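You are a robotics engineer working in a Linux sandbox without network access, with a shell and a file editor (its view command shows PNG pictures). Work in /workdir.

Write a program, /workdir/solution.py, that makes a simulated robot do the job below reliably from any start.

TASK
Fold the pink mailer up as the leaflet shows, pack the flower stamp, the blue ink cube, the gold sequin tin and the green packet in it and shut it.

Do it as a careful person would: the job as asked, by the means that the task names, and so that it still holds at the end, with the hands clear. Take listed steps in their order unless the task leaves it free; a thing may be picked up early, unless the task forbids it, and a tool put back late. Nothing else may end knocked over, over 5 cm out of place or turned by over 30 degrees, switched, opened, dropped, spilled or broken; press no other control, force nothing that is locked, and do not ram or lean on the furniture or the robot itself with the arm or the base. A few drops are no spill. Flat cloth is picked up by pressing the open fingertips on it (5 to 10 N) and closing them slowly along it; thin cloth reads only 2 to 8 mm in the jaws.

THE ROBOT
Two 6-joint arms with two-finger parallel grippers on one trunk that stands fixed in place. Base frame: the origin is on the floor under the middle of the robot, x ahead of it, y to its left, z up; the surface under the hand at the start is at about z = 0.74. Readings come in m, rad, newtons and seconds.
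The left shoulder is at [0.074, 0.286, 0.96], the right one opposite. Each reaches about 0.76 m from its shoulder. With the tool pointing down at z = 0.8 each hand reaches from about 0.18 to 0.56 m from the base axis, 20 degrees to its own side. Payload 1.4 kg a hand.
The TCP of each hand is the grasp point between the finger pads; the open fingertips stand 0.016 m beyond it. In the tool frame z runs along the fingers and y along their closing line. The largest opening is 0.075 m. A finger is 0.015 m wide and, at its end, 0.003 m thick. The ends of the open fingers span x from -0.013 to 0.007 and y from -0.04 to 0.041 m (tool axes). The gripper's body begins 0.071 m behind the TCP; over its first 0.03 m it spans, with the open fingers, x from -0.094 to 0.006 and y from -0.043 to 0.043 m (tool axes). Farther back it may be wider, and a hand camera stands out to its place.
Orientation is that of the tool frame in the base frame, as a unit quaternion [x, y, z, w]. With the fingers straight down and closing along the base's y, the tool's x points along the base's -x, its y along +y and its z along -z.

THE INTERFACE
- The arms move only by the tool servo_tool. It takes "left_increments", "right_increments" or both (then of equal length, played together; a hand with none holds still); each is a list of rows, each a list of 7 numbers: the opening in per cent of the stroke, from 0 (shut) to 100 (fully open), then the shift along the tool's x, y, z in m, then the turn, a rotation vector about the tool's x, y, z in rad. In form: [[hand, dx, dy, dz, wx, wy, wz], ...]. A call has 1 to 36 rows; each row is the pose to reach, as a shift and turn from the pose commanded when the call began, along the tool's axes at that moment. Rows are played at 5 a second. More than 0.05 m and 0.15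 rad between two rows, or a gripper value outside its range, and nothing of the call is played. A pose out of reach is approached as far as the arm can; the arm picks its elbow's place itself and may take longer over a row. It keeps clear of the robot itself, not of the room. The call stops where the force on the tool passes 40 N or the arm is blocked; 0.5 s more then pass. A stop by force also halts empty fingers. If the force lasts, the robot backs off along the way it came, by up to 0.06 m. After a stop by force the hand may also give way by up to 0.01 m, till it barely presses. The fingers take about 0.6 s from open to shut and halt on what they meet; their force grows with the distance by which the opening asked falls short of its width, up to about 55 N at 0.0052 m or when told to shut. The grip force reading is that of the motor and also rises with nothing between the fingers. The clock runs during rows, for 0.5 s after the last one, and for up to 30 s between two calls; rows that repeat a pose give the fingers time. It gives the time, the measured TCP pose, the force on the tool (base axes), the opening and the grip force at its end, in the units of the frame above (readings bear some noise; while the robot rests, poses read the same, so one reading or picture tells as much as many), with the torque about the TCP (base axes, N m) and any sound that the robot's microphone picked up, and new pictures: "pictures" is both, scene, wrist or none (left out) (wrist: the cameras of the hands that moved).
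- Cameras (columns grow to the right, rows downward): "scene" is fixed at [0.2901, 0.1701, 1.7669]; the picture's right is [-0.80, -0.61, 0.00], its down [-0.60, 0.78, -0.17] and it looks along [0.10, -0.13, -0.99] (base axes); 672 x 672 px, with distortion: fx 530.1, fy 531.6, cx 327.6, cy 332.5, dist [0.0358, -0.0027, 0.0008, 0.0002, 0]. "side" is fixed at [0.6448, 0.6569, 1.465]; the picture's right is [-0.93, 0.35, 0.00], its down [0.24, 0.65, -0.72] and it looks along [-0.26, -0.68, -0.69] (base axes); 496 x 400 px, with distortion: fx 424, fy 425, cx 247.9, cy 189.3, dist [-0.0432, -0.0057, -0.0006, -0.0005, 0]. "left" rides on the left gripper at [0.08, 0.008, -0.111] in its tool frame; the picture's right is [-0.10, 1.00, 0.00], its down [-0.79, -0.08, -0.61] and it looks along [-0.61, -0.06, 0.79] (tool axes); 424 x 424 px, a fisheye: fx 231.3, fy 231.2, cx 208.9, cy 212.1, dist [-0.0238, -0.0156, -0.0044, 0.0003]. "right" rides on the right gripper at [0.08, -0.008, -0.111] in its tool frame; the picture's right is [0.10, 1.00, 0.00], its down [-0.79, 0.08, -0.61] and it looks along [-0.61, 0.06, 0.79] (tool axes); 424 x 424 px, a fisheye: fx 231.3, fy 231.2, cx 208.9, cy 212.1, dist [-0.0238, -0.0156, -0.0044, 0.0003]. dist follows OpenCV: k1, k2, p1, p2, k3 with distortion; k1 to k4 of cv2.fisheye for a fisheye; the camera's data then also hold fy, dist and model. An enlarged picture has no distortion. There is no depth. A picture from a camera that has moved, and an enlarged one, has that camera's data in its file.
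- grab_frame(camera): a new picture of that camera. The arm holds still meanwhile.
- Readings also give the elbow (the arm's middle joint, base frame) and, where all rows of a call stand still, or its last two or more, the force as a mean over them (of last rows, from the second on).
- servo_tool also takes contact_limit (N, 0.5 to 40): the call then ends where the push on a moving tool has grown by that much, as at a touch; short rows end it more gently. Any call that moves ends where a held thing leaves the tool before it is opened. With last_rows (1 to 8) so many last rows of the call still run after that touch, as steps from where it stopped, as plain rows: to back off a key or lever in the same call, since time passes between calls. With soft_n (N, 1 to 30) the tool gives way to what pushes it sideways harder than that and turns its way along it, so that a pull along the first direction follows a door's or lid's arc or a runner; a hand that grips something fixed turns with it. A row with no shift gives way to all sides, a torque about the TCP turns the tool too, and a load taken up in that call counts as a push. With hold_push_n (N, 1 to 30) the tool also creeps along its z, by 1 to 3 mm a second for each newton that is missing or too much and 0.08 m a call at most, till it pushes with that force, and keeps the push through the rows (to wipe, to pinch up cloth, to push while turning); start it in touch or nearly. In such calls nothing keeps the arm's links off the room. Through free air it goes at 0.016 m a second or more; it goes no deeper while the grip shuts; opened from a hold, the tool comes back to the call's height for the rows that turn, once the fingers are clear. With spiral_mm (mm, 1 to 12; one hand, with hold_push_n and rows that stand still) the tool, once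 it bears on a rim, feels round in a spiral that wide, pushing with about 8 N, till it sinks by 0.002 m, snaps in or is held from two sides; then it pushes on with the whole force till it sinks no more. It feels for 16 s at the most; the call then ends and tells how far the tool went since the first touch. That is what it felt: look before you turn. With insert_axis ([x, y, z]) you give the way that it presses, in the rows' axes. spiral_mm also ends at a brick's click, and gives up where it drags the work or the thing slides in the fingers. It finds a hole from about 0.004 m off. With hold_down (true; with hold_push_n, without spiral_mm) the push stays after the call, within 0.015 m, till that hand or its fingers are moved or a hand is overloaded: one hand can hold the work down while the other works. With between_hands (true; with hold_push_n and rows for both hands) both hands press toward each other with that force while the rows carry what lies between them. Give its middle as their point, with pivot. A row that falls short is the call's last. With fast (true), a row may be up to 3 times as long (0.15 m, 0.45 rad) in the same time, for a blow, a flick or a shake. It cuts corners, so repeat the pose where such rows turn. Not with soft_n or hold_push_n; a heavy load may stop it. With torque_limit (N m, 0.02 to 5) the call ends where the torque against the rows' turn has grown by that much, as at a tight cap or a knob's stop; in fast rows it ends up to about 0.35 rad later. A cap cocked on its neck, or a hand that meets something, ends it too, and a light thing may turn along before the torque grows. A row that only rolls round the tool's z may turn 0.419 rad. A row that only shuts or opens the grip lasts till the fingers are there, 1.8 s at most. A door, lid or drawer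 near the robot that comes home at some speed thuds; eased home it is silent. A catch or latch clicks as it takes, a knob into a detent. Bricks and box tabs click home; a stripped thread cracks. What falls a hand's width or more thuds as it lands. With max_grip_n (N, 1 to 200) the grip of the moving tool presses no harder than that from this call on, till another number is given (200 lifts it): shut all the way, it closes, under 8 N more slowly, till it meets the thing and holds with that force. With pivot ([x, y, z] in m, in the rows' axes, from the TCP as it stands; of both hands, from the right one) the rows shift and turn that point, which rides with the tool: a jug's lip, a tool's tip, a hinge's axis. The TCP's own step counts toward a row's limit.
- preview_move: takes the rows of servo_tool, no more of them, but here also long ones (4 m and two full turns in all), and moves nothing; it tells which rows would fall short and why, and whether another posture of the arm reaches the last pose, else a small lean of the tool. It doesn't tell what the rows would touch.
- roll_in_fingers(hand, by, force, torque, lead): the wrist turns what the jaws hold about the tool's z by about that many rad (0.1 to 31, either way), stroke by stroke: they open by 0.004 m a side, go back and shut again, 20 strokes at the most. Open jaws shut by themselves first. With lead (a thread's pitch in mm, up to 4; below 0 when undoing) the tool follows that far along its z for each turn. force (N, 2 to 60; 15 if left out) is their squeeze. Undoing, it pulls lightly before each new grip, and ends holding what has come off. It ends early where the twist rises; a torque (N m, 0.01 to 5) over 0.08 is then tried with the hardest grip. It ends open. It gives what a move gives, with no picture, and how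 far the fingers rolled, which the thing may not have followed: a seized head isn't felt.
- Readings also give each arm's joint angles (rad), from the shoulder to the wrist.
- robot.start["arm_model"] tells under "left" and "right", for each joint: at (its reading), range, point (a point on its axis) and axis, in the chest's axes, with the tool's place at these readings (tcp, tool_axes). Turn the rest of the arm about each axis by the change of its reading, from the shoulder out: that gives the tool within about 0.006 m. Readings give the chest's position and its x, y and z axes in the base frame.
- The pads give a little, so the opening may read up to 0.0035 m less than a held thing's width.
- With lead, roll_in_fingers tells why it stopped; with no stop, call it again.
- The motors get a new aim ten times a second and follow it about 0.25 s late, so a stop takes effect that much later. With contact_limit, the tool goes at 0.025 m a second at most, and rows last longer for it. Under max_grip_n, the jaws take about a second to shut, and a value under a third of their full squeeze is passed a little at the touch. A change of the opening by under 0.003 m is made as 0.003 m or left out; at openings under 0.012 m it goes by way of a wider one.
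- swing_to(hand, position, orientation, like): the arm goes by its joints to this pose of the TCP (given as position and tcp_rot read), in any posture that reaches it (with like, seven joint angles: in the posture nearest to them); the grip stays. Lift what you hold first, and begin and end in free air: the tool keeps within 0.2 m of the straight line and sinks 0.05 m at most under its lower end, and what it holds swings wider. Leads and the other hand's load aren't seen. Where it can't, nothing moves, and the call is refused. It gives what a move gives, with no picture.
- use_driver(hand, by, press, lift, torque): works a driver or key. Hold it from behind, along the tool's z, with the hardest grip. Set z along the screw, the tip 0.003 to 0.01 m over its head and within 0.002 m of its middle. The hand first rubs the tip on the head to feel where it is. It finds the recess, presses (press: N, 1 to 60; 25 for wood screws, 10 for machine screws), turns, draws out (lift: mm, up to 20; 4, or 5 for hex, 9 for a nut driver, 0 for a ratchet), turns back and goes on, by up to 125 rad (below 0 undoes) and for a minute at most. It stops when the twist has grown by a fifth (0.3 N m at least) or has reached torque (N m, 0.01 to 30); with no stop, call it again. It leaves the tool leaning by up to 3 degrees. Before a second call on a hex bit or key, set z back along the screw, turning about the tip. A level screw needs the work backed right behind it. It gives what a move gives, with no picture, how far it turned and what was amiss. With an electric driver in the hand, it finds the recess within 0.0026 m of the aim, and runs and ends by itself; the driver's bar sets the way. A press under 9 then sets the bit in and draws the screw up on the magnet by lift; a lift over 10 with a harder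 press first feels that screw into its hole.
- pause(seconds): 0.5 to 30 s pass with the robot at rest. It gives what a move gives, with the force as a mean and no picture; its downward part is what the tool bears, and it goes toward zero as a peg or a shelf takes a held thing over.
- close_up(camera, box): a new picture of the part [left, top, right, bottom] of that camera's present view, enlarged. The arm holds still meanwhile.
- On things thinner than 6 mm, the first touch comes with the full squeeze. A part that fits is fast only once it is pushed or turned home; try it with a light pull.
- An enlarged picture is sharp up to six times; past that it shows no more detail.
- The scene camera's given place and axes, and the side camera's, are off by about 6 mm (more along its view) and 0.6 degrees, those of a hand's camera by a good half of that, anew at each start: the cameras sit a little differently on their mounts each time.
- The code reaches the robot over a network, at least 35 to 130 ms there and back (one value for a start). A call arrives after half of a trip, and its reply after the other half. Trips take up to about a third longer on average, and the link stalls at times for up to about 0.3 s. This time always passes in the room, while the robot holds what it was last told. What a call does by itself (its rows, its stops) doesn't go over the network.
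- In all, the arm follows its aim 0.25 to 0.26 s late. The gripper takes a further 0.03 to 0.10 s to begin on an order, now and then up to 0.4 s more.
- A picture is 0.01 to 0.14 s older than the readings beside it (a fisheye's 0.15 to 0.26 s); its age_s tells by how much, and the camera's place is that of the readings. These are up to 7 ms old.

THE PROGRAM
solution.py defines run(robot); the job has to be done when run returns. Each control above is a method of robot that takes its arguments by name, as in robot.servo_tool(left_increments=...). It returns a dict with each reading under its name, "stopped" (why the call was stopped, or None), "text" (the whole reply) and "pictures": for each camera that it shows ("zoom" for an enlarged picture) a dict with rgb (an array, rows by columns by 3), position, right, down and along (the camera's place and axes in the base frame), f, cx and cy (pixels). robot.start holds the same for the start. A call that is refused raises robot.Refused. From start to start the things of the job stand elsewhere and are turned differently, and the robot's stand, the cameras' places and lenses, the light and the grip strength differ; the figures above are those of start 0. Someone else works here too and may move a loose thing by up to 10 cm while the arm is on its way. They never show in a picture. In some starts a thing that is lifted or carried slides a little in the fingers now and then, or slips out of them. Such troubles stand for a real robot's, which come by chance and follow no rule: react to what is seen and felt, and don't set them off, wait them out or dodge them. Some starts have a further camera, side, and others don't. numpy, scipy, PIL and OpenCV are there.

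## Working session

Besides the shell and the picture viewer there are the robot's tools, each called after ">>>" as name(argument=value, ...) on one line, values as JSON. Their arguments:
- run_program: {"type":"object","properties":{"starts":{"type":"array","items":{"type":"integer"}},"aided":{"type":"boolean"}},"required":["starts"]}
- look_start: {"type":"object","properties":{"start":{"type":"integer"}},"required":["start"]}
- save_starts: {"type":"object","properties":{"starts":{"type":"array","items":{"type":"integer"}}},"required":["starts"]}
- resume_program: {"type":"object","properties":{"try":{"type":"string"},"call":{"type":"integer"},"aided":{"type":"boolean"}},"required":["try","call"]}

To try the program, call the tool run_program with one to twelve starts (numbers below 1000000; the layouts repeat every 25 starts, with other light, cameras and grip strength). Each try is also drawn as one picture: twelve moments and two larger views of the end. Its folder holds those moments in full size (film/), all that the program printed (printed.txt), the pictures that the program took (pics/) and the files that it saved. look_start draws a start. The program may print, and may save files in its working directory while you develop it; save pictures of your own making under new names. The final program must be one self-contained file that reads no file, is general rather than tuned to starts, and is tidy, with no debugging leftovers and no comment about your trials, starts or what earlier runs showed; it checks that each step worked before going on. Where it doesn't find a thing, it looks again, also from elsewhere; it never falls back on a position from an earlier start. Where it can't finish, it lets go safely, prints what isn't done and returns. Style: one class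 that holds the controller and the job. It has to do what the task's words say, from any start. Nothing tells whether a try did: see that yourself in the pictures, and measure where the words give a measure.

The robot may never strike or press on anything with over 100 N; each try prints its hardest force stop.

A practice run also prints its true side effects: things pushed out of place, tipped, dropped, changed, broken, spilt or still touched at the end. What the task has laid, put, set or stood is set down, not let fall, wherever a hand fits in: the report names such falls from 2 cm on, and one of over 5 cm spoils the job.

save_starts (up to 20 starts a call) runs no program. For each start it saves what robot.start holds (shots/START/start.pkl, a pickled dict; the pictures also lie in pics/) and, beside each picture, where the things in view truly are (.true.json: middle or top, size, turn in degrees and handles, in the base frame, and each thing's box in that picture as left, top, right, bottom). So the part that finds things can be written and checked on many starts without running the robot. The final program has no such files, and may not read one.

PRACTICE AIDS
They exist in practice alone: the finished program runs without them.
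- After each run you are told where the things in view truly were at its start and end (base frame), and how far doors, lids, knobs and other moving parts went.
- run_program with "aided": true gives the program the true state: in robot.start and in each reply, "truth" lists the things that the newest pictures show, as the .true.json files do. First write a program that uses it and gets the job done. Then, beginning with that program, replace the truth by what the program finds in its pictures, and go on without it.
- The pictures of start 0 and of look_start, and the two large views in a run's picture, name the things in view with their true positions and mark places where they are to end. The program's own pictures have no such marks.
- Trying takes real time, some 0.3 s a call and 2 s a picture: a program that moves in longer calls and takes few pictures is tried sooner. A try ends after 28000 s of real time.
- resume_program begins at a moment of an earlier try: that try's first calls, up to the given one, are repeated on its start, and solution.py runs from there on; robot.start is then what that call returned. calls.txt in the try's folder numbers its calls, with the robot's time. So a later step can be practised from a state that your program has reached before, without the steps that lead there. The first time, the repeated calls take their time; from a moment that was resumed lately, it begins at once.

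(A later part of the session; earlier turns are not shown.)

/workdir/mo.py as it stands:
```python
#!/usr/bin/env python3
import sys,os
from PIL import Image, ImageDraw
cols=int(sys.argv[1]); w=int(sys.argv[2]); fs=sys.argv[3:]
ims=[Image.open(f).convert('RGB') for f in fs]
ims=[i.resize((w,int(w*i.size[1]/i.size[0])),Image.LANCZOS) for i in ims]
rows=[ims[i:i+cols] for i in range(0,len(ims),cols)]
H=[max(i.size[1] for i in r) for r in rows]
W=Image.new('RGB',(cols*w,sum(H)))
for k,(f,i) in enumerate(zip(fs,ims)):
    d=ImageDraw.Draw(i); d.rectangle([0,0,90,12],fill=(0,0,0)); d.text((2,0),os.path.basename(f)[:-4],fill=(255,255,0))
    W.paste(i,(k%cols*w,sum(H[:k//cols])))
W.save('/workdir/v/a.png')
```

```bash
cd /workdir && cat src/c_vision.py src/f_shut.py; cat dev/harness.py; cat build.sh
```

```text
    # -------------------------------------------------------------- seeing

    def box_pose(self, state=None):
        box = (self.state if state is None else state)[BOX_STATE:]
        return box[:3].copy(), rotation([box[3], box[4], 0]) @ rotation(box[5] * Z)

    def box_place(self):
        """The mailer's x, y and heading."""
        box = self.state[BOX_STATE:]
        return vec(box[0], box[1], wrapped(np.degrees(box[5])))

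    def angle(self, name):
        return np.degrees(self.state[HINGE_STATE[name]])

    def panel_poses(self, state):
        origin, axes = self.box_pose(state)
        angles = {name: np.degrees(state[i]) for name, i in HINGE_STATE.items()}
        poses = {name: panel_pose(name, **angles) for name in PANELS}
        return {name: (axes @ turn, axes @ shift + origin) for name, (turn, shift) in poses.items()}

    def assume(self, index, value, spread):
        self.covariance[index, :] = self.covariance[:, index] = 0
        self.state[index], self.covariance[index, index] = value, spread ** 2

    def assume_place(self, place, spread=15.0):
        self.assume(BOX_STATE, place[0], spread)
        self.assume(BOX_STATE + 1, place[1], spread)
        self.assume(BOX_STATE + 5, np.radians(place[2]), spread / 150)

    def assume_angles(self, angles, spread=4.0):
        for name, angle in angles.items():
            self.assume(HINGE_STATE[name], np.radians(angle), np.radians(spread))

    def picture(self, camera, box=None):
        """A new picture, with its pinkness and with what the arm read once it had come to rest."""
        if self.swaying:
            self.wait(0.8)
        if box is None:
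            shot = self.call("grab_frame", camera=camera)["pictures"][camera]
        else:
            shot = self.call("close_up", camera=camera, box=[int(edge) for edge in box])["pictures"]["zoom"]
        colour = cv2.GaussianBlur(shot["rgb"].astype(np.float32), (0, 0), 0.7)
        light = colour.sum(2)
        picture = dict(shot, camera=camera, colour=colour, light=light,
                       pink=(light - 3 * colour[..., 1]) / (light + 40),
                       told=(1000 * np.asarray(shot["position"]), np.c_[shot["right"], shot["down"], shot["along"]]))
        if camera in HANDS:
            joints, (tcp, turn) = self.read_joints(camera), self.read_pose(camera)
            place, axes = picture["told"]
            picture.update(joints=joints, torques=weight_torques(self.chains[camera], joints),
                           mount=((place - tcp) @ turn, turn.T @ axes))
        return picture

    def camera_pose(self, picture, state):
        camera = picture["camera"]
        if camera not in HANDS:
            place, axes = picture["told"]
            return place + state[SCENE_STATE:SCENE_STATE + 3], rotation(state[SCENE_STATE + 3:SCENE_STATE + 6]) @ axes
        tcp, turn = self.tool_pose(camera, picture["joints"], state, picture["torques"])
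        place, axes = picture["mount"]
        arm = state[ARM_STATE[camera]:]
        return tcp + turn @ (place + arm[15:18]), turn @ rotation(arm[18:21]) @ axes

    def view(self, picture, state=None, play=np.zeros(6)):
        place, axes = self.camera_pose(picture, self.state if state is None else state)
        return dict(picture, place=place + play[:3], axes=rotation(play[3:]) @ axes)

    def fit_fingers(self, hand):
        """Finds how a hand's camera sits from the outline of its own fingertips."""
        picture = self.picture(hand, (120, 140, 300, 320))
        points, along, finger = finger_edges(self.gap(hand))
        light = cv2.GaussianBlur(picture["light"], (0, 0), 0.7)
        mount = slice(ARM_STATE[hand] + 15, ARM_STATE[hand] + 21)
        state, prior = self.state.copy(), np.linalg.inv(self.covariance)

        def seated(error):
            return dict(picture, place=picture["mount"][0] + error[:3], axes=rotation(error[3:]) @ picture["mount"][1])

        for reach in (30, 30, 20, 12, 8, 5, 4, 4):
            pixels, normals = image_normals(seated(state[mount]), points, along)
            normals *= -finger[:, None]
            offsets = np.arange(-reach - 2, reach + 2.01, 0.25)
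            profile = sample(light, pixels[:, None] + offsets[:, None] * normals[:, None])
            rise = np.nan_to_num(profile[:, 8:] - profile[:, :-8])
            jacobian = np.zeros((len(points), STATE_SIZE))
            jacobian[:, mount] = np.transpose([((project(seated(state[mount] + nudge), points) - pixels) * normals).sum(1)
                                               for nudge in 1e-5 * np.eye(6)]) / 1e-5
            step, information = robust_step(jacobian, offsets[4:-4][rise.argmax(1)], 0.5 * (rise.max(1) > 25),
                                            max(0.7, reach / 4), prior, state - self.state)
            state += step
        self.state, self.covariance = state, np.linalg.inv(information)

    def edge_terms(self, picture, state, first, poses, reach):
        """The misses of the mailer's outline in a picture and how they change with the state."""
        view = self.view(picture, state, state[first:first + 6])
        rim, pixels, normals, names = silhouette_edges(view, poses)
        if len(rim) < 3:
            return np.zeros((0, len(state))), np.zeros(0)
        misses, seen = pink_edges(view, pixels, normals, reach)
        rim, pixels, normals, names = rim[seen], pixels[seen], normals[seen], names[seen]
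        slope = np.transpose([((project(view, rim + 0.1 * axis) - pixels) * normals).sum(1) for axis in (X, Y, Z)]) / 0.1
        by_camera = -np.c_[slope, np.cross(rim - view["place"], slope)]
        jacobian = np.zeros((len(rim), len(state)))
        jacobian[:, first:first + 6] = by_camera
        place, axes = self.camera_pose(picture, state)
        own = ARM_STATE.get(picture["camera"], SCENE_STATE)
        for i in range(own, own + (21 if picture["camera"] in HANDS else 6)):
            nudged = state.copy()
            nudged[i] += 1e-5
            new_place, new_axes = self.camera_pose(picture, nudged)
            twist = new_axes @ np.linalg.inv(axes)
            jacobian[:, i] = by_camera @ np.r_[new_place - place, twist[2, 1], twist[0, 2], twist[1, 0]] / 1e-5
        jacobian[:, BOX_STATE:BOX_STATE + 6] = np.c_[slope, np.cross(rim - self.box_pose(state)[0], slope)]
        for hinge, i in HINGE_STATE.items():
            moves = np.isin(names, [name for name in PANELS if hangs_on(name, hinge)])
            turn, shift = poses[hinge]
            levers = rim[moves] - turn @ PANELS[hinge].hinge - shift
            jacobian[moves, i] = np.cross(levers, slope[moves]) @ turn @ PANELS[hinge].axis
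        return jacobian, misses[seen]

    def fit(self, pictures, reaches):
        """Fits arms, cameras and mailer to its outline; gives the new estimate and the share of edges that agree."""
        start = np.r_[self.state, np.zeros(6 * len(pictures))]
        play = np.concatenate([np.repeat((0.6, 0.002) if picture["camera"] in HANDS else (0.2, 0.0003), 3)
                               for picture in pictures])
        prior = np.diag(np.r_[np.zeros(STATE_SIZE), play ** -2])
        prior[:STATE_SIZE, :STATE_SIZE] = np.linalg.inv(self.covariance)
        state = start.copy()
        for reach in reaches:
            poses = self.panel_poses(state)
            jacobian, misses = map(np.concatenate, zip(*(
                self.edge_terms(picture, state, STATE_SIZE + 6 * k, poses, reach) for k, picture in enumerate(pictures))))
            step, information = robust_step(jacobian, misses, 0.3, max(0.6, reach / 4), prior, state - start)
            state += step
        covariance = np.linalg.inv(information)[:STATE_SIZE, :STATE_SIZE]
        return state[:STATE_SIZE], covariance, (abs(misses) < 1.2).sum() / (len(misses) + 20)

    def agreement(self, views, state):
        """How much pink, less how much table, the mailer would cover in the views."""
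        poses = self.panel_poses(state)
        return sum(float(view["evidence"][silhouette(view, poses) > 0].sum()) for view in views)

    def evidence(self, picture):
        pink = picture["pink"]
        return dict(self.view(picture), evidence=np.clip(pink / 0.04 - 1, 0, 1) - np.clip(-pink / 0.03 - 0.3, 0, 1))

    def search_hinges(self, pictures, loose, place):
        """The angles of loose hinges that agree best with the pictures if the mailer is at a place, and how well."""
        views, trial, angles = [self.evidence(picture) for picture in pictures], self.state.copy(), {}
        trial[[BOX_STATE, BOX_STATE + 1, BOX_STATE + 5]] = *place[:2], np.radians(place[2])
        for name in (name for name in loose if name not in self.locked):
            scores = {}
            for angle in sweep(*loose[name], 4):
                trial[HINGE_STATE[name]] = np.radians(angle)
                scores[angle] = self.agreement(views, trial) - 0.3 * abs(angle - self.angle(name))
            angles[name] = max(scores, key=scores.get)
            trial[HINGE_STATE[name]] = np.radians(angles[name])
        return SimpleNamespace(angles=angles, score=self.agreement(views, trial))

    def search_box(self, picture, headings):
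        """Finds the mailer, in its present shape, anywhere on the table in a scene picture."""
        view, pitch = self.evidence(picture), 4.0
        xs, ys = np.arange(-200, 1100, pitch), np.arange(-700, 900, pitch)
        evidence = from_above(view, view["evidence"], xs, ys, TABLE)
        around, trial, best = np.arange(-320, 321, pitch), self.state.copy(), (0.0, None)
        x, y = trial[BOX_STATE:BOX_STATE + 2]
        for heading in headings:
            trial[BOX_STATE + 5] = np.radians(heading)
            mask = silhouette(view, self.panel_poses(trial)).astype(np.float32)
            shape = from_above(view, mask, x + around, y + around, TABLE)
            scores = cv2.matchTemplate(evidence, shape, cv2.TM_CCORR)
            i, j = np.unravel_index(scores.argmax(), scores.shape)
            if scores[i, j] > max(best[0], 0.25 * shape.sum()):
                best = scores[i, j], (xs[i] - around[0], ys[j] - around[0], heading)
        if best[1] is None:
            raise RuntimeError("the mailer is not seen")
        return vec(*best[1])

    def follow_box(self, pictures, spread, **loose):
        """Loosens the mailer's place by spread, or takes a new one if it has been moved."""
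        place = self.box_place()
        found = self.search_box(pictures[0], place[2] + sweep(-28, 28, 4))
        if (np.linalg.norm((found - place) * (1, 1, 2)) > 15
                and self.search_hinges(pictures, loose, found).score > self.search_hinges(pictures, loose, place).score):
            self.assume_place(found)
        else:
            for i, more in ((BOX_STATE, spread), (BOX_STATE + 1, spread), (BOX_STATE + 5, spread / 150)):
                self.covariance[i, i] += more ** 2

    def look(self, **loose):
        """Measures the mailer's place and its hinges; loose ones are sought between two angles."""
        pictures = [self.picture(camera) for camera in ("scene",) + HANDS]
        self.follow_box(pictures, 8.0, **loose)
        self.assume_angles({name: self.angle(name) for name in HINGES if abs(self.angle(name)) > 3}, 3.0)
        self.assume_angles(dict.fromkeys(self.locked, 90), 0.5)
        for reaches in ((20, 14, 10, 6), (8, 6, 4, 3, 3)):
            self.assume_angles(self.search_hinges(pictures, loose, self.box_place()).angles)
            state, covariance, share = self.fit(pictures, reaches)
            self.state[BOX_STATE:] = state[BOX_STATE:]
        if share < 0.5:
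            raise RuntimeError("the mailer does not look as expected")
        self.state, self.covariance = state, covariance

    def map_room(self, picture):
        """For each spot of the table, the distance to the nearest thing other than the blank."""
        view = self.view(picture)
        red, green = picture["colour"][..., 0], picture["colour"][..., 1]
        warmth = (red - green) / (red + green + 25)
        blank = silhouette(view, self.panel_poses(self.state))
        margin, ring = (cv2.dilate(blank, np.ones((size, size), np.uint8)) for size in (9, 41))
        table = np.percentile(warmth[ring > margin], 25)
        taken = ((warmth > table + 0.06) & (margin == 0)).astype(np.uint8)
        for hand in HANDS:
            tcp, _, points, _ = forward(self.chains[hand], self.read_joints(hand))
            for a, b, radius in zip(points[1:5], [*points[2:5], tcp], (70, 60, 70, 115)):
                ends = np.round(project(view, [a, b])).astype(int).tolist()
                cv2.line(taken, *ends, 0, int(2 * radius * view["f"] / np.linalg.norm(a - view["place"])))
        taken = from_above(view, taken, np.arange(0, 1000, 4.0), np.arange(-500, 700, 4.0), TABLE)
        taken = cv2.morphologyEx(taken, cv2.MORPH_OPEN, np.ones((4, 4), np.uint8))
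        self.room = 4 * cv2.distanceTransform(1 - taken, cv2.DIST_L2, 5) - 4 * cv2.distanceTransform(taken, cv2.DIST_L2, 5)

    def clearance(self, place, points):
        origin, axes = table_pose(*place)
        x, y, _ = (points @ axes.T + origin).T
        return sample(self.room, np.c_[(y + 500) / 4, x / 4][None], 0.0).min()

    # ------------------------------------------------------------ the lid

    def stand_on_side(self, hand):
        """Holds the box down clear of its wing: one fingertip on a side wall's top, the other against its outside."""
        turn, gap = Rx(-70), 16.0
        seat = vec(0, 90, 66) + turn @ Y * gap / 2
        self.use(hand, TIP)
        self.go(hand, at(seat + vec(0, 40, 35), turn, gap), at(seat + vec(0, 16, 8)))
        self.go(hand, at(seat + 8 * Z), step=5)
        self.lean(hand, seat, 17, -Z - 0.15 * Y)

    def lid_grip(self, lid, gap=None, away=0.0, radius=104.0):
        turn = Ry(-max(lid, -10)) @ Rz(-90) @ Ry(-55)
        return at(on_panel("lid", vec(124.7 + radius, 42, 1.5), back=90, lid=lid) + away * turn[:, 2], turn, gap)

    def hold_lid(self, hand):
        lid = self.angle("lid")
        self.use(hand, TIP)
        self.go(hand, self.lid_grip(lid, 60, 100, 134), self.lid_grip(lid, 60, 60, 112), self.lid_grip(lid))
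        self.pinch(hand, [at(gap=20)], 40)

    def fold_wing(self, hand):
        """Pushes a wing in and far round while the other hand holds the lid."""
        holder, lid = OTHER[hand], 6.0

        def behind(angle, force=0.0, out=0.0):
            turn, shift = panel_pose("left_wing", back=90, lid=lid, left_wing=angle)
            return at(turn @ vec(198.7, 127.4, -2.5) + shift + out * Y,
                      Ry(-lid - np.interp(angle, (60, 150), (0, 22))) @ Rz(-90) @ Ry(-55), 0, force * turn[:, 2])

        if self.angle("lid") < -8:
            self.bring_near()
            self.stand_on_side(hand)
            self.hold_lid(holder)
            self.go(holder, *(self.lid_grip(angle) for angle in (0, 12, 22, 12, lid)))
            self.withdraw(hand, 65)
        else:
            self.hold_lid(holder)
            self.go(holder, self.lid_grip(lid))
        self.use(hand, TIP)
        self.go(hand, behind(-25, out=70), behind(-25))
        self.go(hand, *(behind(a, 1) for a in sweep(-10, 90, 15)), *(behind(a, 1.5) for a in sweep(102, 160, 12)), step=15, dwell=1)
        self.wait(5)
        self.go(hand, *(behind(a) for a in sweep(143, 75, 17)), behind(75, out=70))
        self.go(holder, self.lid_grip(0))
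        self.release(holder, 100)
        self.rest(*HANDS)
        self.assume_angles({"lid": -2, f"{hand}_wing": 89})
        self.look(lid=(-24, 16), **{f"{hand}_wing": (0, 104)})
        if self.angle(f"{hand}_wing") < 60:
            raise RuntimeError(f"the {hand} wing is not in")
        self.locked.add(f"{hand}_wing")

    def bend_tuck(self):
        """Bends the tuck flap over by its corner."""
        def grip(tuck, gap=None, away=0.0, lid=None):
            lid = np.interp(tuck, (0, 60), (0, -10)) if lid is None else lid
            turn = Ry(-lid - tuck) @ Rz(-90) @ Ry(-52)
            return at(on_panel("tuck", vec(275.8, 52, 1.5), back=90.5, lid=lid, tuck=tuck) + away * turn[:, 2], turn, gap)

        tuck, lid = self.angle("tuck"), self.angle("lid")
        self.use("left", TIP)
        self.go("left", grip(tuck, 50, 90, lid), grip(tuck, 50, 0, lid))
        self.pinch("left", [at(gap=20)], 40)
        self.go("left", *map(grip, sweep(tuck, 96, 10)), dwell=1)
        self.go("left", *map(grip, sweep(86, 44, 11)))
        self.go("left", grip(44, 20), dwell=2, grip=200)
        self.go("left", grip(44, 20, 70))
        self.assume_angles({"lid": -6, "tuck": 44})

    def tuck_in(self):
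        """Steers the tuck flap over with one finger and pinches it in across the lid's edge."""
        lid_rest, tuck_rest = self.angle("lid"), self.angle("tuck")
        ajar = np.clip(lid_rest, 34, 52)

        def resistance(lid, tuck):
            """The force at the finger that the two creases take."""
            square = crease_torque(tuck, tuck_rest) / 42
            along = (crease_torque(lid, lid_rest) - square * (42 + 119 * np.cos(np.radians(tuck)))) / (119 * np.sin(np.radians(tuck)))
            return Ry(-90 - lid - tuck) @ vec(along, 0, square)

        def steering(lid, tuck, above=0.0, share=0.8):
            slope = np.interp(min(lid, 34) + tuck, (40, 75, 100, 132), (0, -14, -14, 2)) + max(0.0, lid - 34)
            near = on_tuck(lid, tuck, 42, above)
            return span(near, near + Ry(-slope) @ X * np.interp(tuck, (65, 98), (75, 62)), share * resistance(lid, tuck))

        def pinching(lid, push=NONE):
            return span(on_tuck(lid, 126, 33), on_lid(lid), 1.2 * Ry(-90 - lid) @ Z + push)

        self.use("left", HEEL)
        self.go("left", steering(lid_rest, tuck_rest, 32, 0), steering(lid_rest, tuck_rest, 4, 0))
        stops = [(lid_rest, tuck_rest), (max(lid_rest, 20), tuck_rest + 5), (ajar - 1, max(tuck_rest + 10, 64)), (ajar + 1, 82), (ajar, 98)]
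        for a, b in zip(stops, stops[1:]):
            self.go("left", *(steering(*angles) for angles in np.linspace(a, b, 5)[1:]), step=10)
            self.check_way("left")
        self.go("left", span(on_tuck(ajar, 103, 41), on_lid(ajar), 0.6 * resistance(ajar, 100)), step=4, dwell=1)
        self.go("left", pinching(ajar + 2, X - Z), step=4, dwell=2)
        for lids in np.array_split(sweep(ajar + 6, 70, 4), 2):
            self.check_way("left", 22)
            self.go("left", *map(pinching, lids), step=6)
        self.go("left", pinching(70), pressing(72, 1), step=6, swing=3.5, dwell=1)

    def press_lid(self):
        """Presses the lid down and keeps it there while its crease settles."""
        for lid in (80, 86, 90, 92, 94, 96, 98):
            self.check_way("left")
            self.go("left", pressing(lid, 2), step=5, dwell=1)
            if self.borne("left") > 10:
                break
        self.withdraw("right", 40)
        self.rest("right")
        self.wait(8)
        self.go("left", pressing(88, 0), pressing(82, 0), pressing(82, 0, 70), step=10)
        self.rest("left")

    def shut(self):
        if self.angle("lid") < 70:
            self.stand_on_side("right")
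            self.look(lid=(-24, 60))
            if self.angle("tuck") < 30:
                self.bend_tuck()
                self.look(lid=(-24, 20), tuck=(12, 60))
            if self.angle("tuck") < 30:
                raise RuntimeError("the tuck flap does not stay bent")
            self.tuck_in()
        else:
            self.use("left", HEEL)
            self.go("left", pressing(70, 0, 50), pressing(70, 0))
        self.press_lid()
        self.assume_angles({"lid": 91, "tuck": 89})
        self.look(lid=(-24, 92), tuck=(36, 92))
        if self.angle("lid") < 86.5:
            raise RuntimeError("the lid does not stay shut")

    # ------------------------------------------------------------- the job

    def steps(self):
        """Each step, and the hinges that trouble with it may leave anywhere between two angles."""
        def ears(hand):
            return {"back": (56, 100), f"{hand}_front_ear": (-48, 100), f"{hand}_back_ear": (-48, 100)}

        def wall(hand):
            return {f"{hand}_outer": (0, 92), f"{hand}_top": (0, 60), f"{hand}_inner": (0, 68)}

        def wing(hand):
            return {"lid": (-28, 20), f"{hand}_wing": (-24, 104)}

        return [("finding the blank", {}, self.survey),
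                ("fetching far goods", {}, self.fetch_far_goods),
                ("laying the blank out", {}, self.lay_out),
                ("the back wall", {"back": (0, 100), "lid": (-28, 4), "front": (0, 48), "left_wing": (-8, 48)}, self.fold_back),
                ("the front wall", {"front": (0, 100)}, self.fold_front),
                *((f"the {hand} ears", ears(hand), self.fold_ears, hand) for hand in ("left", "right")),
                *((f"the {hand} wall", wall(hand), self.fold_side, hand) for hand in ("right", "left")),
                ("bringing the box near", {}, self.bring_near),
                *((f"packing the {name}", {}, self.pack, name) for name in GOODS),
                *((f"the {hand} wing", wing(hand), self.fold_wing, hand) for hand in ("right", "left")),
                ("shutting the lid", {"lid": (-24, 92), "tuck": (0, 92)}, self.shut)]

    def attempt(self, title, loose, step, *arguments):
        """Does a step; after trouble it lets go, looks again and tries anew."""
        for number in range(4):
            try:
                if number and self.places:
                    self.look(**loose)
                step(*arguments)
                return True
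            except RuntimeError as trouble:
                print(f"Trouble with {title}: {trouble}.")
                self.let_go()
        return False

    def run(self):
        steps = self.steps()
        for number, step in enumerate(steps):
            if not self.attempt(*step):
                print("Not done: " + ", ".join(title for title, *_ in steps[number:]) + ".")
                return
        print("The mailer is folded, packed and shut.")


def run(robot):
    Packer(robot).run()

# ======================= dev harness
import pickle, os, time, traceback, sys
CFG=dict(resume=None,stop=None,cheat=False,retry=True,trace=False,dump=True)
np.set_printoptions(precision=1, suppress=True, linewidth=170)
TRUE={'front':'front wall','back':'back wall','lid':'lid','tuck':'tuck flap'}
for _h in HANDS: TRUE.update({f'{_h}_front_ear':f'{_h} front ear',f'{_h}_back_ear':f'{_h} back ear',f'{_h}_outer':f'{_h} outer wall',f'{_h}_top':f'{_h} wall top',f'{_h}_inner':f'{_h} inner wall',f'{_h}_wing':f'{_h} lid wing'})
def short(n): return ''.join(w[0] for w in n.split('_')).upper() if '_' in n else n
class Done(BaseException): pass
class Dev(Packer):
    def __init__(s,robot):
        s.n=0; s.truth={}; s.shots=[]; s.nlook=0
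        if CFG['resume']:
            cands=CFG['resume'] if isinstance(CFG['resume'],list) else [CFG['resume']]
            def miss(c):
                r=pickle.load(open(f'/workdir/runs/{c[0]}/state_{c[1]}.pkl','rb'))['reading']
                return sum(np.linalg.norm(np.subtract(r[k],robot.start[k])) for k in ('left_position','right_position'))+1e-4*abs(r['t']-robot.start['t'])
            run_,k=min(cands,key=miss); print('resumed',run_,k); s.__dict__.update(pickle.load(open(f'/workdir/runs/{run_}/state_{k}.pkl','rb'))); s.robot=robot; s.shots=[]
            s.reading.update(robot.start); s.__dict__.setdefault('goods',{}); s.__dict__.setdefault('swaying',False); s.__dict__.setdefault('set_in',set()); [g.__dict__.setdefault('shape',GOODS[n].upright) for n,g in s.goods.items()]; s.locked=set(s.__dict__.get('locked',[])); s.locked|={'front','back'} if s.locked else set(); s.index=CFG.get('index',s.index)
        else: Packer.__init__(s,robot); s.index=0
        s.note(robot.start); s.log=open('log.txt','w',buffering=1); s.t0=time.time()
    def say(s,*a,loud=False):
        print(*a,file=s.log)
        if loud: print(*a)
    def note(s,r):
        for t in r.get('truth') or []: s.truth[t['name']]=dict(t,n=s.n)
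    def call(s,name,**kw):
        if CFG['trace'] and name=='servo_tool' and s.index in CFG['trace']: kw['pictures']='both'
        try: r=Packer.call(s,name,**kw)
        finally: s.n+=1
        s.note(r)
        if r.get('stopped'): s.say('   STOP',s.n,r['stopped'][:120])
        if CFG.get('text') and name=='servo_tool': s.say('   TEXT',r['text'][:400].replace('\n',' | '))
        if r.get('heard'): s.say('   heard',s.n,r['heard'])
        return r
    def travel(s,ways,**kw):
        try: Packer.travel(s,ways,**kw)
        finally:
            f=sys._getframe(1)
            while f.f_code.co_name in('go','together','go_round'): f=f.f_back
            o,B=s.box_pose()
            for h in ways:
                p,R=s.spot(h); a,Ra=s.aim(h)
                s.say(f'#{s.n} t={s.reading["t"]} {f.f_code.co_name} {h[0]} tip={(p-o)@B} err={(p-a)@B} rot={np.degrees(np.linalg.norm(rotvec(R@Ra.T))):.1f} F={np.array(s.reading[h+"_contact_force"])@B} gap={s.gap(h):.1f} G={s.reading[h+"_grasp_force"]:.0f} q={np.round(np.degrees(s.read_joints(h))).astype(int)}')
            if CFG['trace'] and s.index in CFG['trace']: s.say('      true',' '.join(f'{short(n)}={a:.0f}' for n,a in s.true_angles(1).items() if abs(a)>2),s.true_box())
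    def true_angles(s,age=4):
        return {n:s.truth['pink mailer '+k]['now'] for n,k in TRUE.items() if s.truth.get('pink mailer '+k,{'n':-99})['n']>s.n-age}
    def true_box(s):
        m=s.truth.get('pink mailer'); return None if not m else vec(1000*m['centre'][0],1000*m['centre'][1],wrapped(m['yaw']+90),m['tilt'])
    def picture(s,*a,**k):
        p=Packer.picture(s,*a,**k); s.shots=s.shots[-2:]+[p]; return p
    def fit(s,pictures,reaches):
        r=Packer.fit(s,pictures,reaches); s.share=r[2]; return r
    def look(s,**loose):
        before=s.state.copy(),s.covariance.copy(); t0=time.time(); s.share=-1
        try: Packer.look(s,**loose)
        finally:
            t=s.true_angles(); tb=s.true_box()
            s.say(f'  look{s.nlook} #{s.n} share={s.share:.2f} box={s.box_place()}',f'd={s.box_place()-tb[:3]} tilt={tb[3]}' if tb is not None else '',
                ' '.join(f'{short(n)}={s.angle(n):.0f}'+(f'/{t[n]:.0f}' if n in t else '') for n in HINGES if n in loose or abs(s.angle(n)-t.get(n,s.angle(n)))>5),loud=CFG.get('loud',True))
            s.say('     all',' '.join(f'{short(n)}={s.angle(n):.0f}'+(f'/{t[n]:.0f}' if n in t else '') for n in HINGES if abs(s.angle(n))>2 or abs(t.get(n,0))>2),f'{time.time()-t0:.1f}s')
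            if CFG['dump']:
                pickle.dump(dict(before=before,after=s.state.copy(),loose=loose,true=t,box=tb,chains=s.chains,step=s.index,pics=[{k:v for k,v in p.items() if k not in('colour','light','pink')} for p in s.shots]),open(f'look_{s.nlook:02d}.pkl','wb'))
            s.nlook+=1
            if CFG['cheat']: s.assume_angles(t,1)
    def see(s,name,view,shapes,middles):
        t0=time.time(); r=Packer.see(s,name,view,shapes,middles); t=s.truth.get(name)
        if r:
            g=s.goods[name]; d='' if not t else f"d={g.place[:2]-1000*np.array(t['centre'][:2])} dyaw={(g.yaw-t['yaw']+45)%90-45:.0f} foot={t['foot_top_z'][0]} tilt={t['tilt']} age={s.n-t['n']}"
            s.say(f'   see {name} #{s.n} {view["camera"]} {g.share:.2f} {g.place} {g.yaw} h={g.shape.height:.0f}',d,f'{time.time()-t0:.1f}s')
        else: s.say(f'   see {name} #{s.n} {view["camera"]} none ({len(middles)})',t and (t['centre'],t['tilt'],s.n-t['n']))
        return r
    def let_go(s):
        s.say(traceback.format_exc()[-700:])
        if not CFG['retry']: raise Done
        Packer.let_go(s)
    def run(s):
        steps=s.steps()
        try:
            while s.index<len(steps):
                d={k:v for k,v in s.__dict__.items() if k not in('robot','log','shots')}; d['reading']={k:v for k,v in s.reading.items() if k not in('pictures','truth')}
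                pickle.dump(d,open(f'state_{s.index}.pkl','wb'))
                s.say(f'== {s.index} {steps[s.index][0]} @{s.n} t={s.reading["t"]} real={time.time()-s.t0:.0f}',loud=CFG.get('loud',True))
                if s.index==CFG['stop']: break
                if not s.attempt(*steps[s.index]): print('GAVE UP at',s.index); break
                if s.index==0: s.say('  ',{k:v.tolist() for k,v in s.places.items()},s.box_place(),s.true_box(),loud=CFG.get('loud',True))
                s.index+=1
            if s.index==len(steps): print('ALL DONE')
        except Done: pass
def run(robot): Dev(robot).run()
#!/bin/bash
# build.sh            -> final program
# build.sh dev CFG    -> with harness
cd /workdir; cat src/a_base.py src/a_goods.py src/b_control.py src/c_vision.py src/d_fold.py src/e_pack.py src/f_shut.py > final.py
cp final.py solution.py
if [ "$1" = dev ]; then cat dev/harness.py >> solution.py; echo "CFG.update($2)" >> solution.py; fi
python3 -m py_compile solution.py
```

```bash
cd /workdir && ls runs/121_start3000; grep "^==" runs/121_start3000/log.txt; cat runs/121_start3000/*.txt | grep -i -m5 "board"; head -c 3000 runs/121_start3000/printed.txt
```

```text
calls.txt
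film
film.png
log.txt
look_00.pkl
look_01.pkl
look_02.pkl
look_03.pkl
look_04.pkl
look_05.pkl
look_06.pkl
look_07.pkl
look_08.pkl
look_09.pkl
look_10.pkl
look_11.pkl
look_12.pkl
look_13.pkl
look_14.pkl
look_15.pkl
look_16.pkl
look_17.pkl
look_18.pkl
look_19.pkl
look_20.pkl
look_21.pkl
look_22.pkl
look_23.pkl
look_24.pkl
look_25.pkl
look_26.pkl
look_27.pkl
look_28.pkl
look_29.pkl
look_30.pkl
look_31.pkl
pics
printed.txt
solution.py
state_0.pkl
state_1.pkl
state_10.pkl
state_11.pkl
state_12.pkl
state_13.pkl
state_14.pkl
state_15.pkl
state_16.pkl
state_2.pkl
state_3.pkl
state_4.pkl
state_5.pkl
state_6.pkl
state_7.pkl
state_8.pkl
state_9.pkl
== 0 finding the blank @0 t=0.0 real=0
== 1 fetching far goods @27 t=25.4 real=57
== 2 laying the blank out @36 t=42.8 real=101
== 3 the back wall @49 t=60.0 real=145
== 4 the front wall @116 t=167.7 real=417
== 5 the left ears @137 t=203.9 real=494
== 6 the right ears @160 t=254.6 real=626
== 7 the right wall @183 t=306.5 real=747
== 8 the left wall @230 t=377.0 real=909
== 9 bringing the box near @270 t=437.6 real=1029
== 10 packing the flower stamp @287 t=459.8 real=1062
== 11 packing the blue ink cube @325 t=514.5 real=1142
== 12 packing the gold sequin tin @363 t=566.8 real=1217
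== 13 packing the green packet @401 t=619.6 real=1290
== 14 the right wing @433 t=661.0 real=1348
== 15 the left wing @459 t=706.1 real=1435
== 16 shutting the lid @474 t=734.6 real=1484
ALL DONE
```

```bash
cd /workdir && grep -n "see \|^==\|look" runs/121_start3000/log.txt | grep -v "     all" | cut -c1-200 | head -120
```

```text
1:== 0 finding the blank @0 t=0.0 real=0
13:== 1 fetching far goods @27 t=25.4 real=57
16:   see flower stamp #30 scene none (18) None
17:   see blue ink cube #30 scene none (18) None
18:   see gold sequin tin #30 scene 0.64 [ 354. -184.  749.] 0 h=17  2.0s
19:   see green packet #30 scene 0.65 [ 312. -125.  749.] 40 h=17  2.5s
20:   see flower stamp #31 right none (18) None
21:   see blue ink cube #31 right none (18) None
22:   see flower stamp #32 left none (18) None
23:   see blue ink cube #32 left none (18) None
28:   see flower stamp #36 scene 0.77 [ 439. -301.  749.] 40 h=17  1.1s
29:   see blue ink cube #36 scene 0.91 [ 397. -244.  749.] 25 h=17  1.0s
30:== 2 laying the blank out @36 t=42.8 real=101
33:  look0 #41 share=0.91 box=[311.2 148.6 -19.2]  
43:  look1 #49 share=0.93 box=[355.1 129.9   2.8]  
45:== 3 the back wall @49 t=60.0 real=145
50:  look2 #57 share=0.85 box=[354.4 130.    2.8]  
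59:  look3 #66 share=0.85 box=[354.4 129.9   2.8]  LW=21
74:  look4 #82 share=0.76 box=[354.5 124.4   3.5]  front=26
87:  look5 #96 share=0.88 box=[393.7 129.    5.2]  back=45
105:  look6 #116 share=0.94 box=[396.3 129.3   4.4]  back=91 lid=-18
107:== 4 the front wall @116 t=167.7 real=417
126:  look7 #137 share=0.89 box=[396.6 129.3   4.4]  front=96
128:== 5 the left ears @137 t=203.9 real=494
132:  look8 #144 share=0.86 box=[396.4 128.9   4.2]  
144:  look9 #160 share=0.82 box=[396.7 129.5   4.3]  back=81 LFE=97 LBE=99
146:== 6 the right ears @160 t=254.6 real=626
150:  look10 #167 share=0.83 box=[394.8 128.8   4.3]  
162:  look11 #183 share=0.81 box=[393.4 129.1   4.4]  back=69 RFE=95 RBE=97
164:== 7 the right wall @183 t=306.5 real=747
168:  look12 #190 share=0.81 box=[393.7 128.2   4.5]  back=70
207:  look13 #230 share=0.80 box=[392.  125.1   4.4]  
209:== 8 the left wall @230 t=377.0 real=909
213:  look14 #237 share=0.76 box=[391.5 123.4   4.7]  back=89
245:  look15 #270 share=0.81 box=[389.6 126.2   4.9]  
247:== 9 bringing the box near @270 t=437.6 real=1029
250:  look16 #275 share=0.85 box=[390.1 126.5   4.8]  lid=-21
261:  look17 #287 share=0.85 box=[405.1  58.9   8.2]  lid=-21
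263:== 10 packing the flower stamp @287 t=459.8 real=1062
266:  look18 #292 share=0.85 box=[404.3  58.7   8.2]  lid=-21
270:   see flower stamp #295 scene none (1) None
271:   see flower stamp #295 scene none (18) None
272:   see flower stamp #296 right none (1) None
273:   see flower stamp #296 right none (18) None
274:   see flower stamp #297 left none (1) None
275:   see flower stamp #297 left none (18) None
280:   see flower stamp #301 scene 0.78 [ 460. -356.  749.] 30 h=17  0.3s
284:   see flower stamp #305 right 0.77 [ 460. -362.  749.] 25 h=17  0.3s
289:  look19 #313 share=0.81 box=[403.8  58.1   8.3]  
302:   see flower stamp #325 scene 0.79 [432.6  96.9 743. ] 10 h=17  0.4s
303:== 11 packing the blue ink cube @325 t=514.5 real=1142
306:  look20 #330 share=0.82 box=[406.8  60.6   7.8]  lid=-21
310:   see blue ink cube #333 scene none (1) None
311:   see blue ink cube #333 scene none (18) None
312:   see blue ink cube #334 right none (1) None
313:   see blue ink cube #334 right none (18) None
314:   see blue ink cube #335 left none (1) None
315:   see blue ink cube #335 left none (18) None
320:   see blue ink cube #339 scene 0.91 [ 428. -292.  749.] 20 h=17  0.3s
324:   see blue ink cube #343 right 0.87 [ 428. -295.  749.] 15 h=17  0.3s
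329:  look21 #351 share=0.80 box=[406.2  60.4   7.8]  
342:   see blue ink cube #363 scene 0.54 [452.5  34.7 743. ] 10 h=17  0.4s
343:== 12 packing the gold sequin tin @363 t=566.8 real=1217
346:  look22 #368 share=0.83 box=[410.7  63.    8.1]  lid=-21
350:   see gold sequin tin #371 scene none (1) None
351:   see gold sequin tin #371 scene none (18) None
352:   see gold sequin tin #372 right none (1) None
353:   see gold sequin tin #372 right none (18) None
354:   see gold sequin tin #373 left none (1) None
355:   see gold sequin tin #373 left none (18) None
360:   see gold sequin tin #377 scene 0.86 [ 396. -226.  749.] 0 h=17  1.1s
364:   see gold sequin tin #381 right 0.78 [ 399. -227.  749.] 10 h=17  0.3s
369:  look23 #389 share=0.82 box=[409.5  62.9   8.3]  
382:   see gold sequin tin #401 scene 0.67 [380.9  92.  743. ] 0 h=17  0.4s
383:== 13 packing the green packet @401 t=619.6 real=1290
386:  look24 #406 share=0.82 box=[409.9  62.8   8.1]  lid=-21
390:   see green packet #409 scene 0.75 [ 365. -159.  749.] 30 h=17  0.4s
394:   see green packet #413 right 0.82 [ 366. -163.  749.] 30 h=17  0.4s
399:  look25 #421 share=0.81 box=[409.4  62.7   8.2]  
412:   see green packet #433 scene 0.93 [395.5  25.  743. ] 5 h=17  0.3s
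413:== 14 the right wing @433 t=661.0 real=1348
416:  look26 #438 share=0.85 box=[409.8  62.8   8.1]  lid=-21
435:  look27 #459 share=0.78 box=[412.   65.6   8.1]  lid=0 RW=96
437:== 15 the left wing @459 t=706.1 real=1435
449:  look28 #474 share=0.76 box=[417.2  67.3   7.6]  lid=-1 LW=82
451:== 16 shutting the lid @474 t=734.6 real=1484
457:  look29 #483 share=0.72 box=[416.5  70.1   7.6]  lid=-1
465:  look30 #493 share=0.77 box=[416.4  70.3   7.5]  lid=-5 tuck=43
487:  look31 #518 share=0.83 box=[419.9  67.4   7.2]  lid=88 tuck=81
```

```bash
cd /workdir && ls runs/121_start3000/pics/*scene.png | head -24; python3 mo.py 4 420 $(ls runs/121_start3000/pics/*scene.png | sed -n '6,21p')
```

```text
runs/121_start3000/pics/000_scene.png
runs/121_start3000/pics/006_scene.png
runs/121_start3000/pics/011_scene.png
runs/121_start3000/pics/016_scene.png
runs/121_start3000/pics/022_scene.png
runs/121_start3000/pics/027_scene.png
runs/121_start3000/pics/032_scene.png
runs/121_start3000/pics/040_scene.png
runs/121_start3000/pics/044_scene.png
runs/121_start3000/pics/053_scene.png
runs/121_start3000/pics/062_scene.png
runs/121_start3000/pics/072_scene.png
runs/121_start3000/pics/092_scene.png
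runs/121_start3000/pics/108_scene.png
runs/121_start3000/pics/131_scene.png
runs/121_start3000/pics/155_scene.png
runs/121_start3000/pics/162_scene.png
runs/121_start3000/pics/181_scene.png
runs/121_start3000/pics/188_scene.png
runs/121_start3000/pics/206_scene.png
runs/121_start3000/pics/213_scene.png
runs/121_start3000/pics/256_scene.png
runs/121_start3000/pics/263_scene.png
runs/121_start3000/pics/298_scene.png
```

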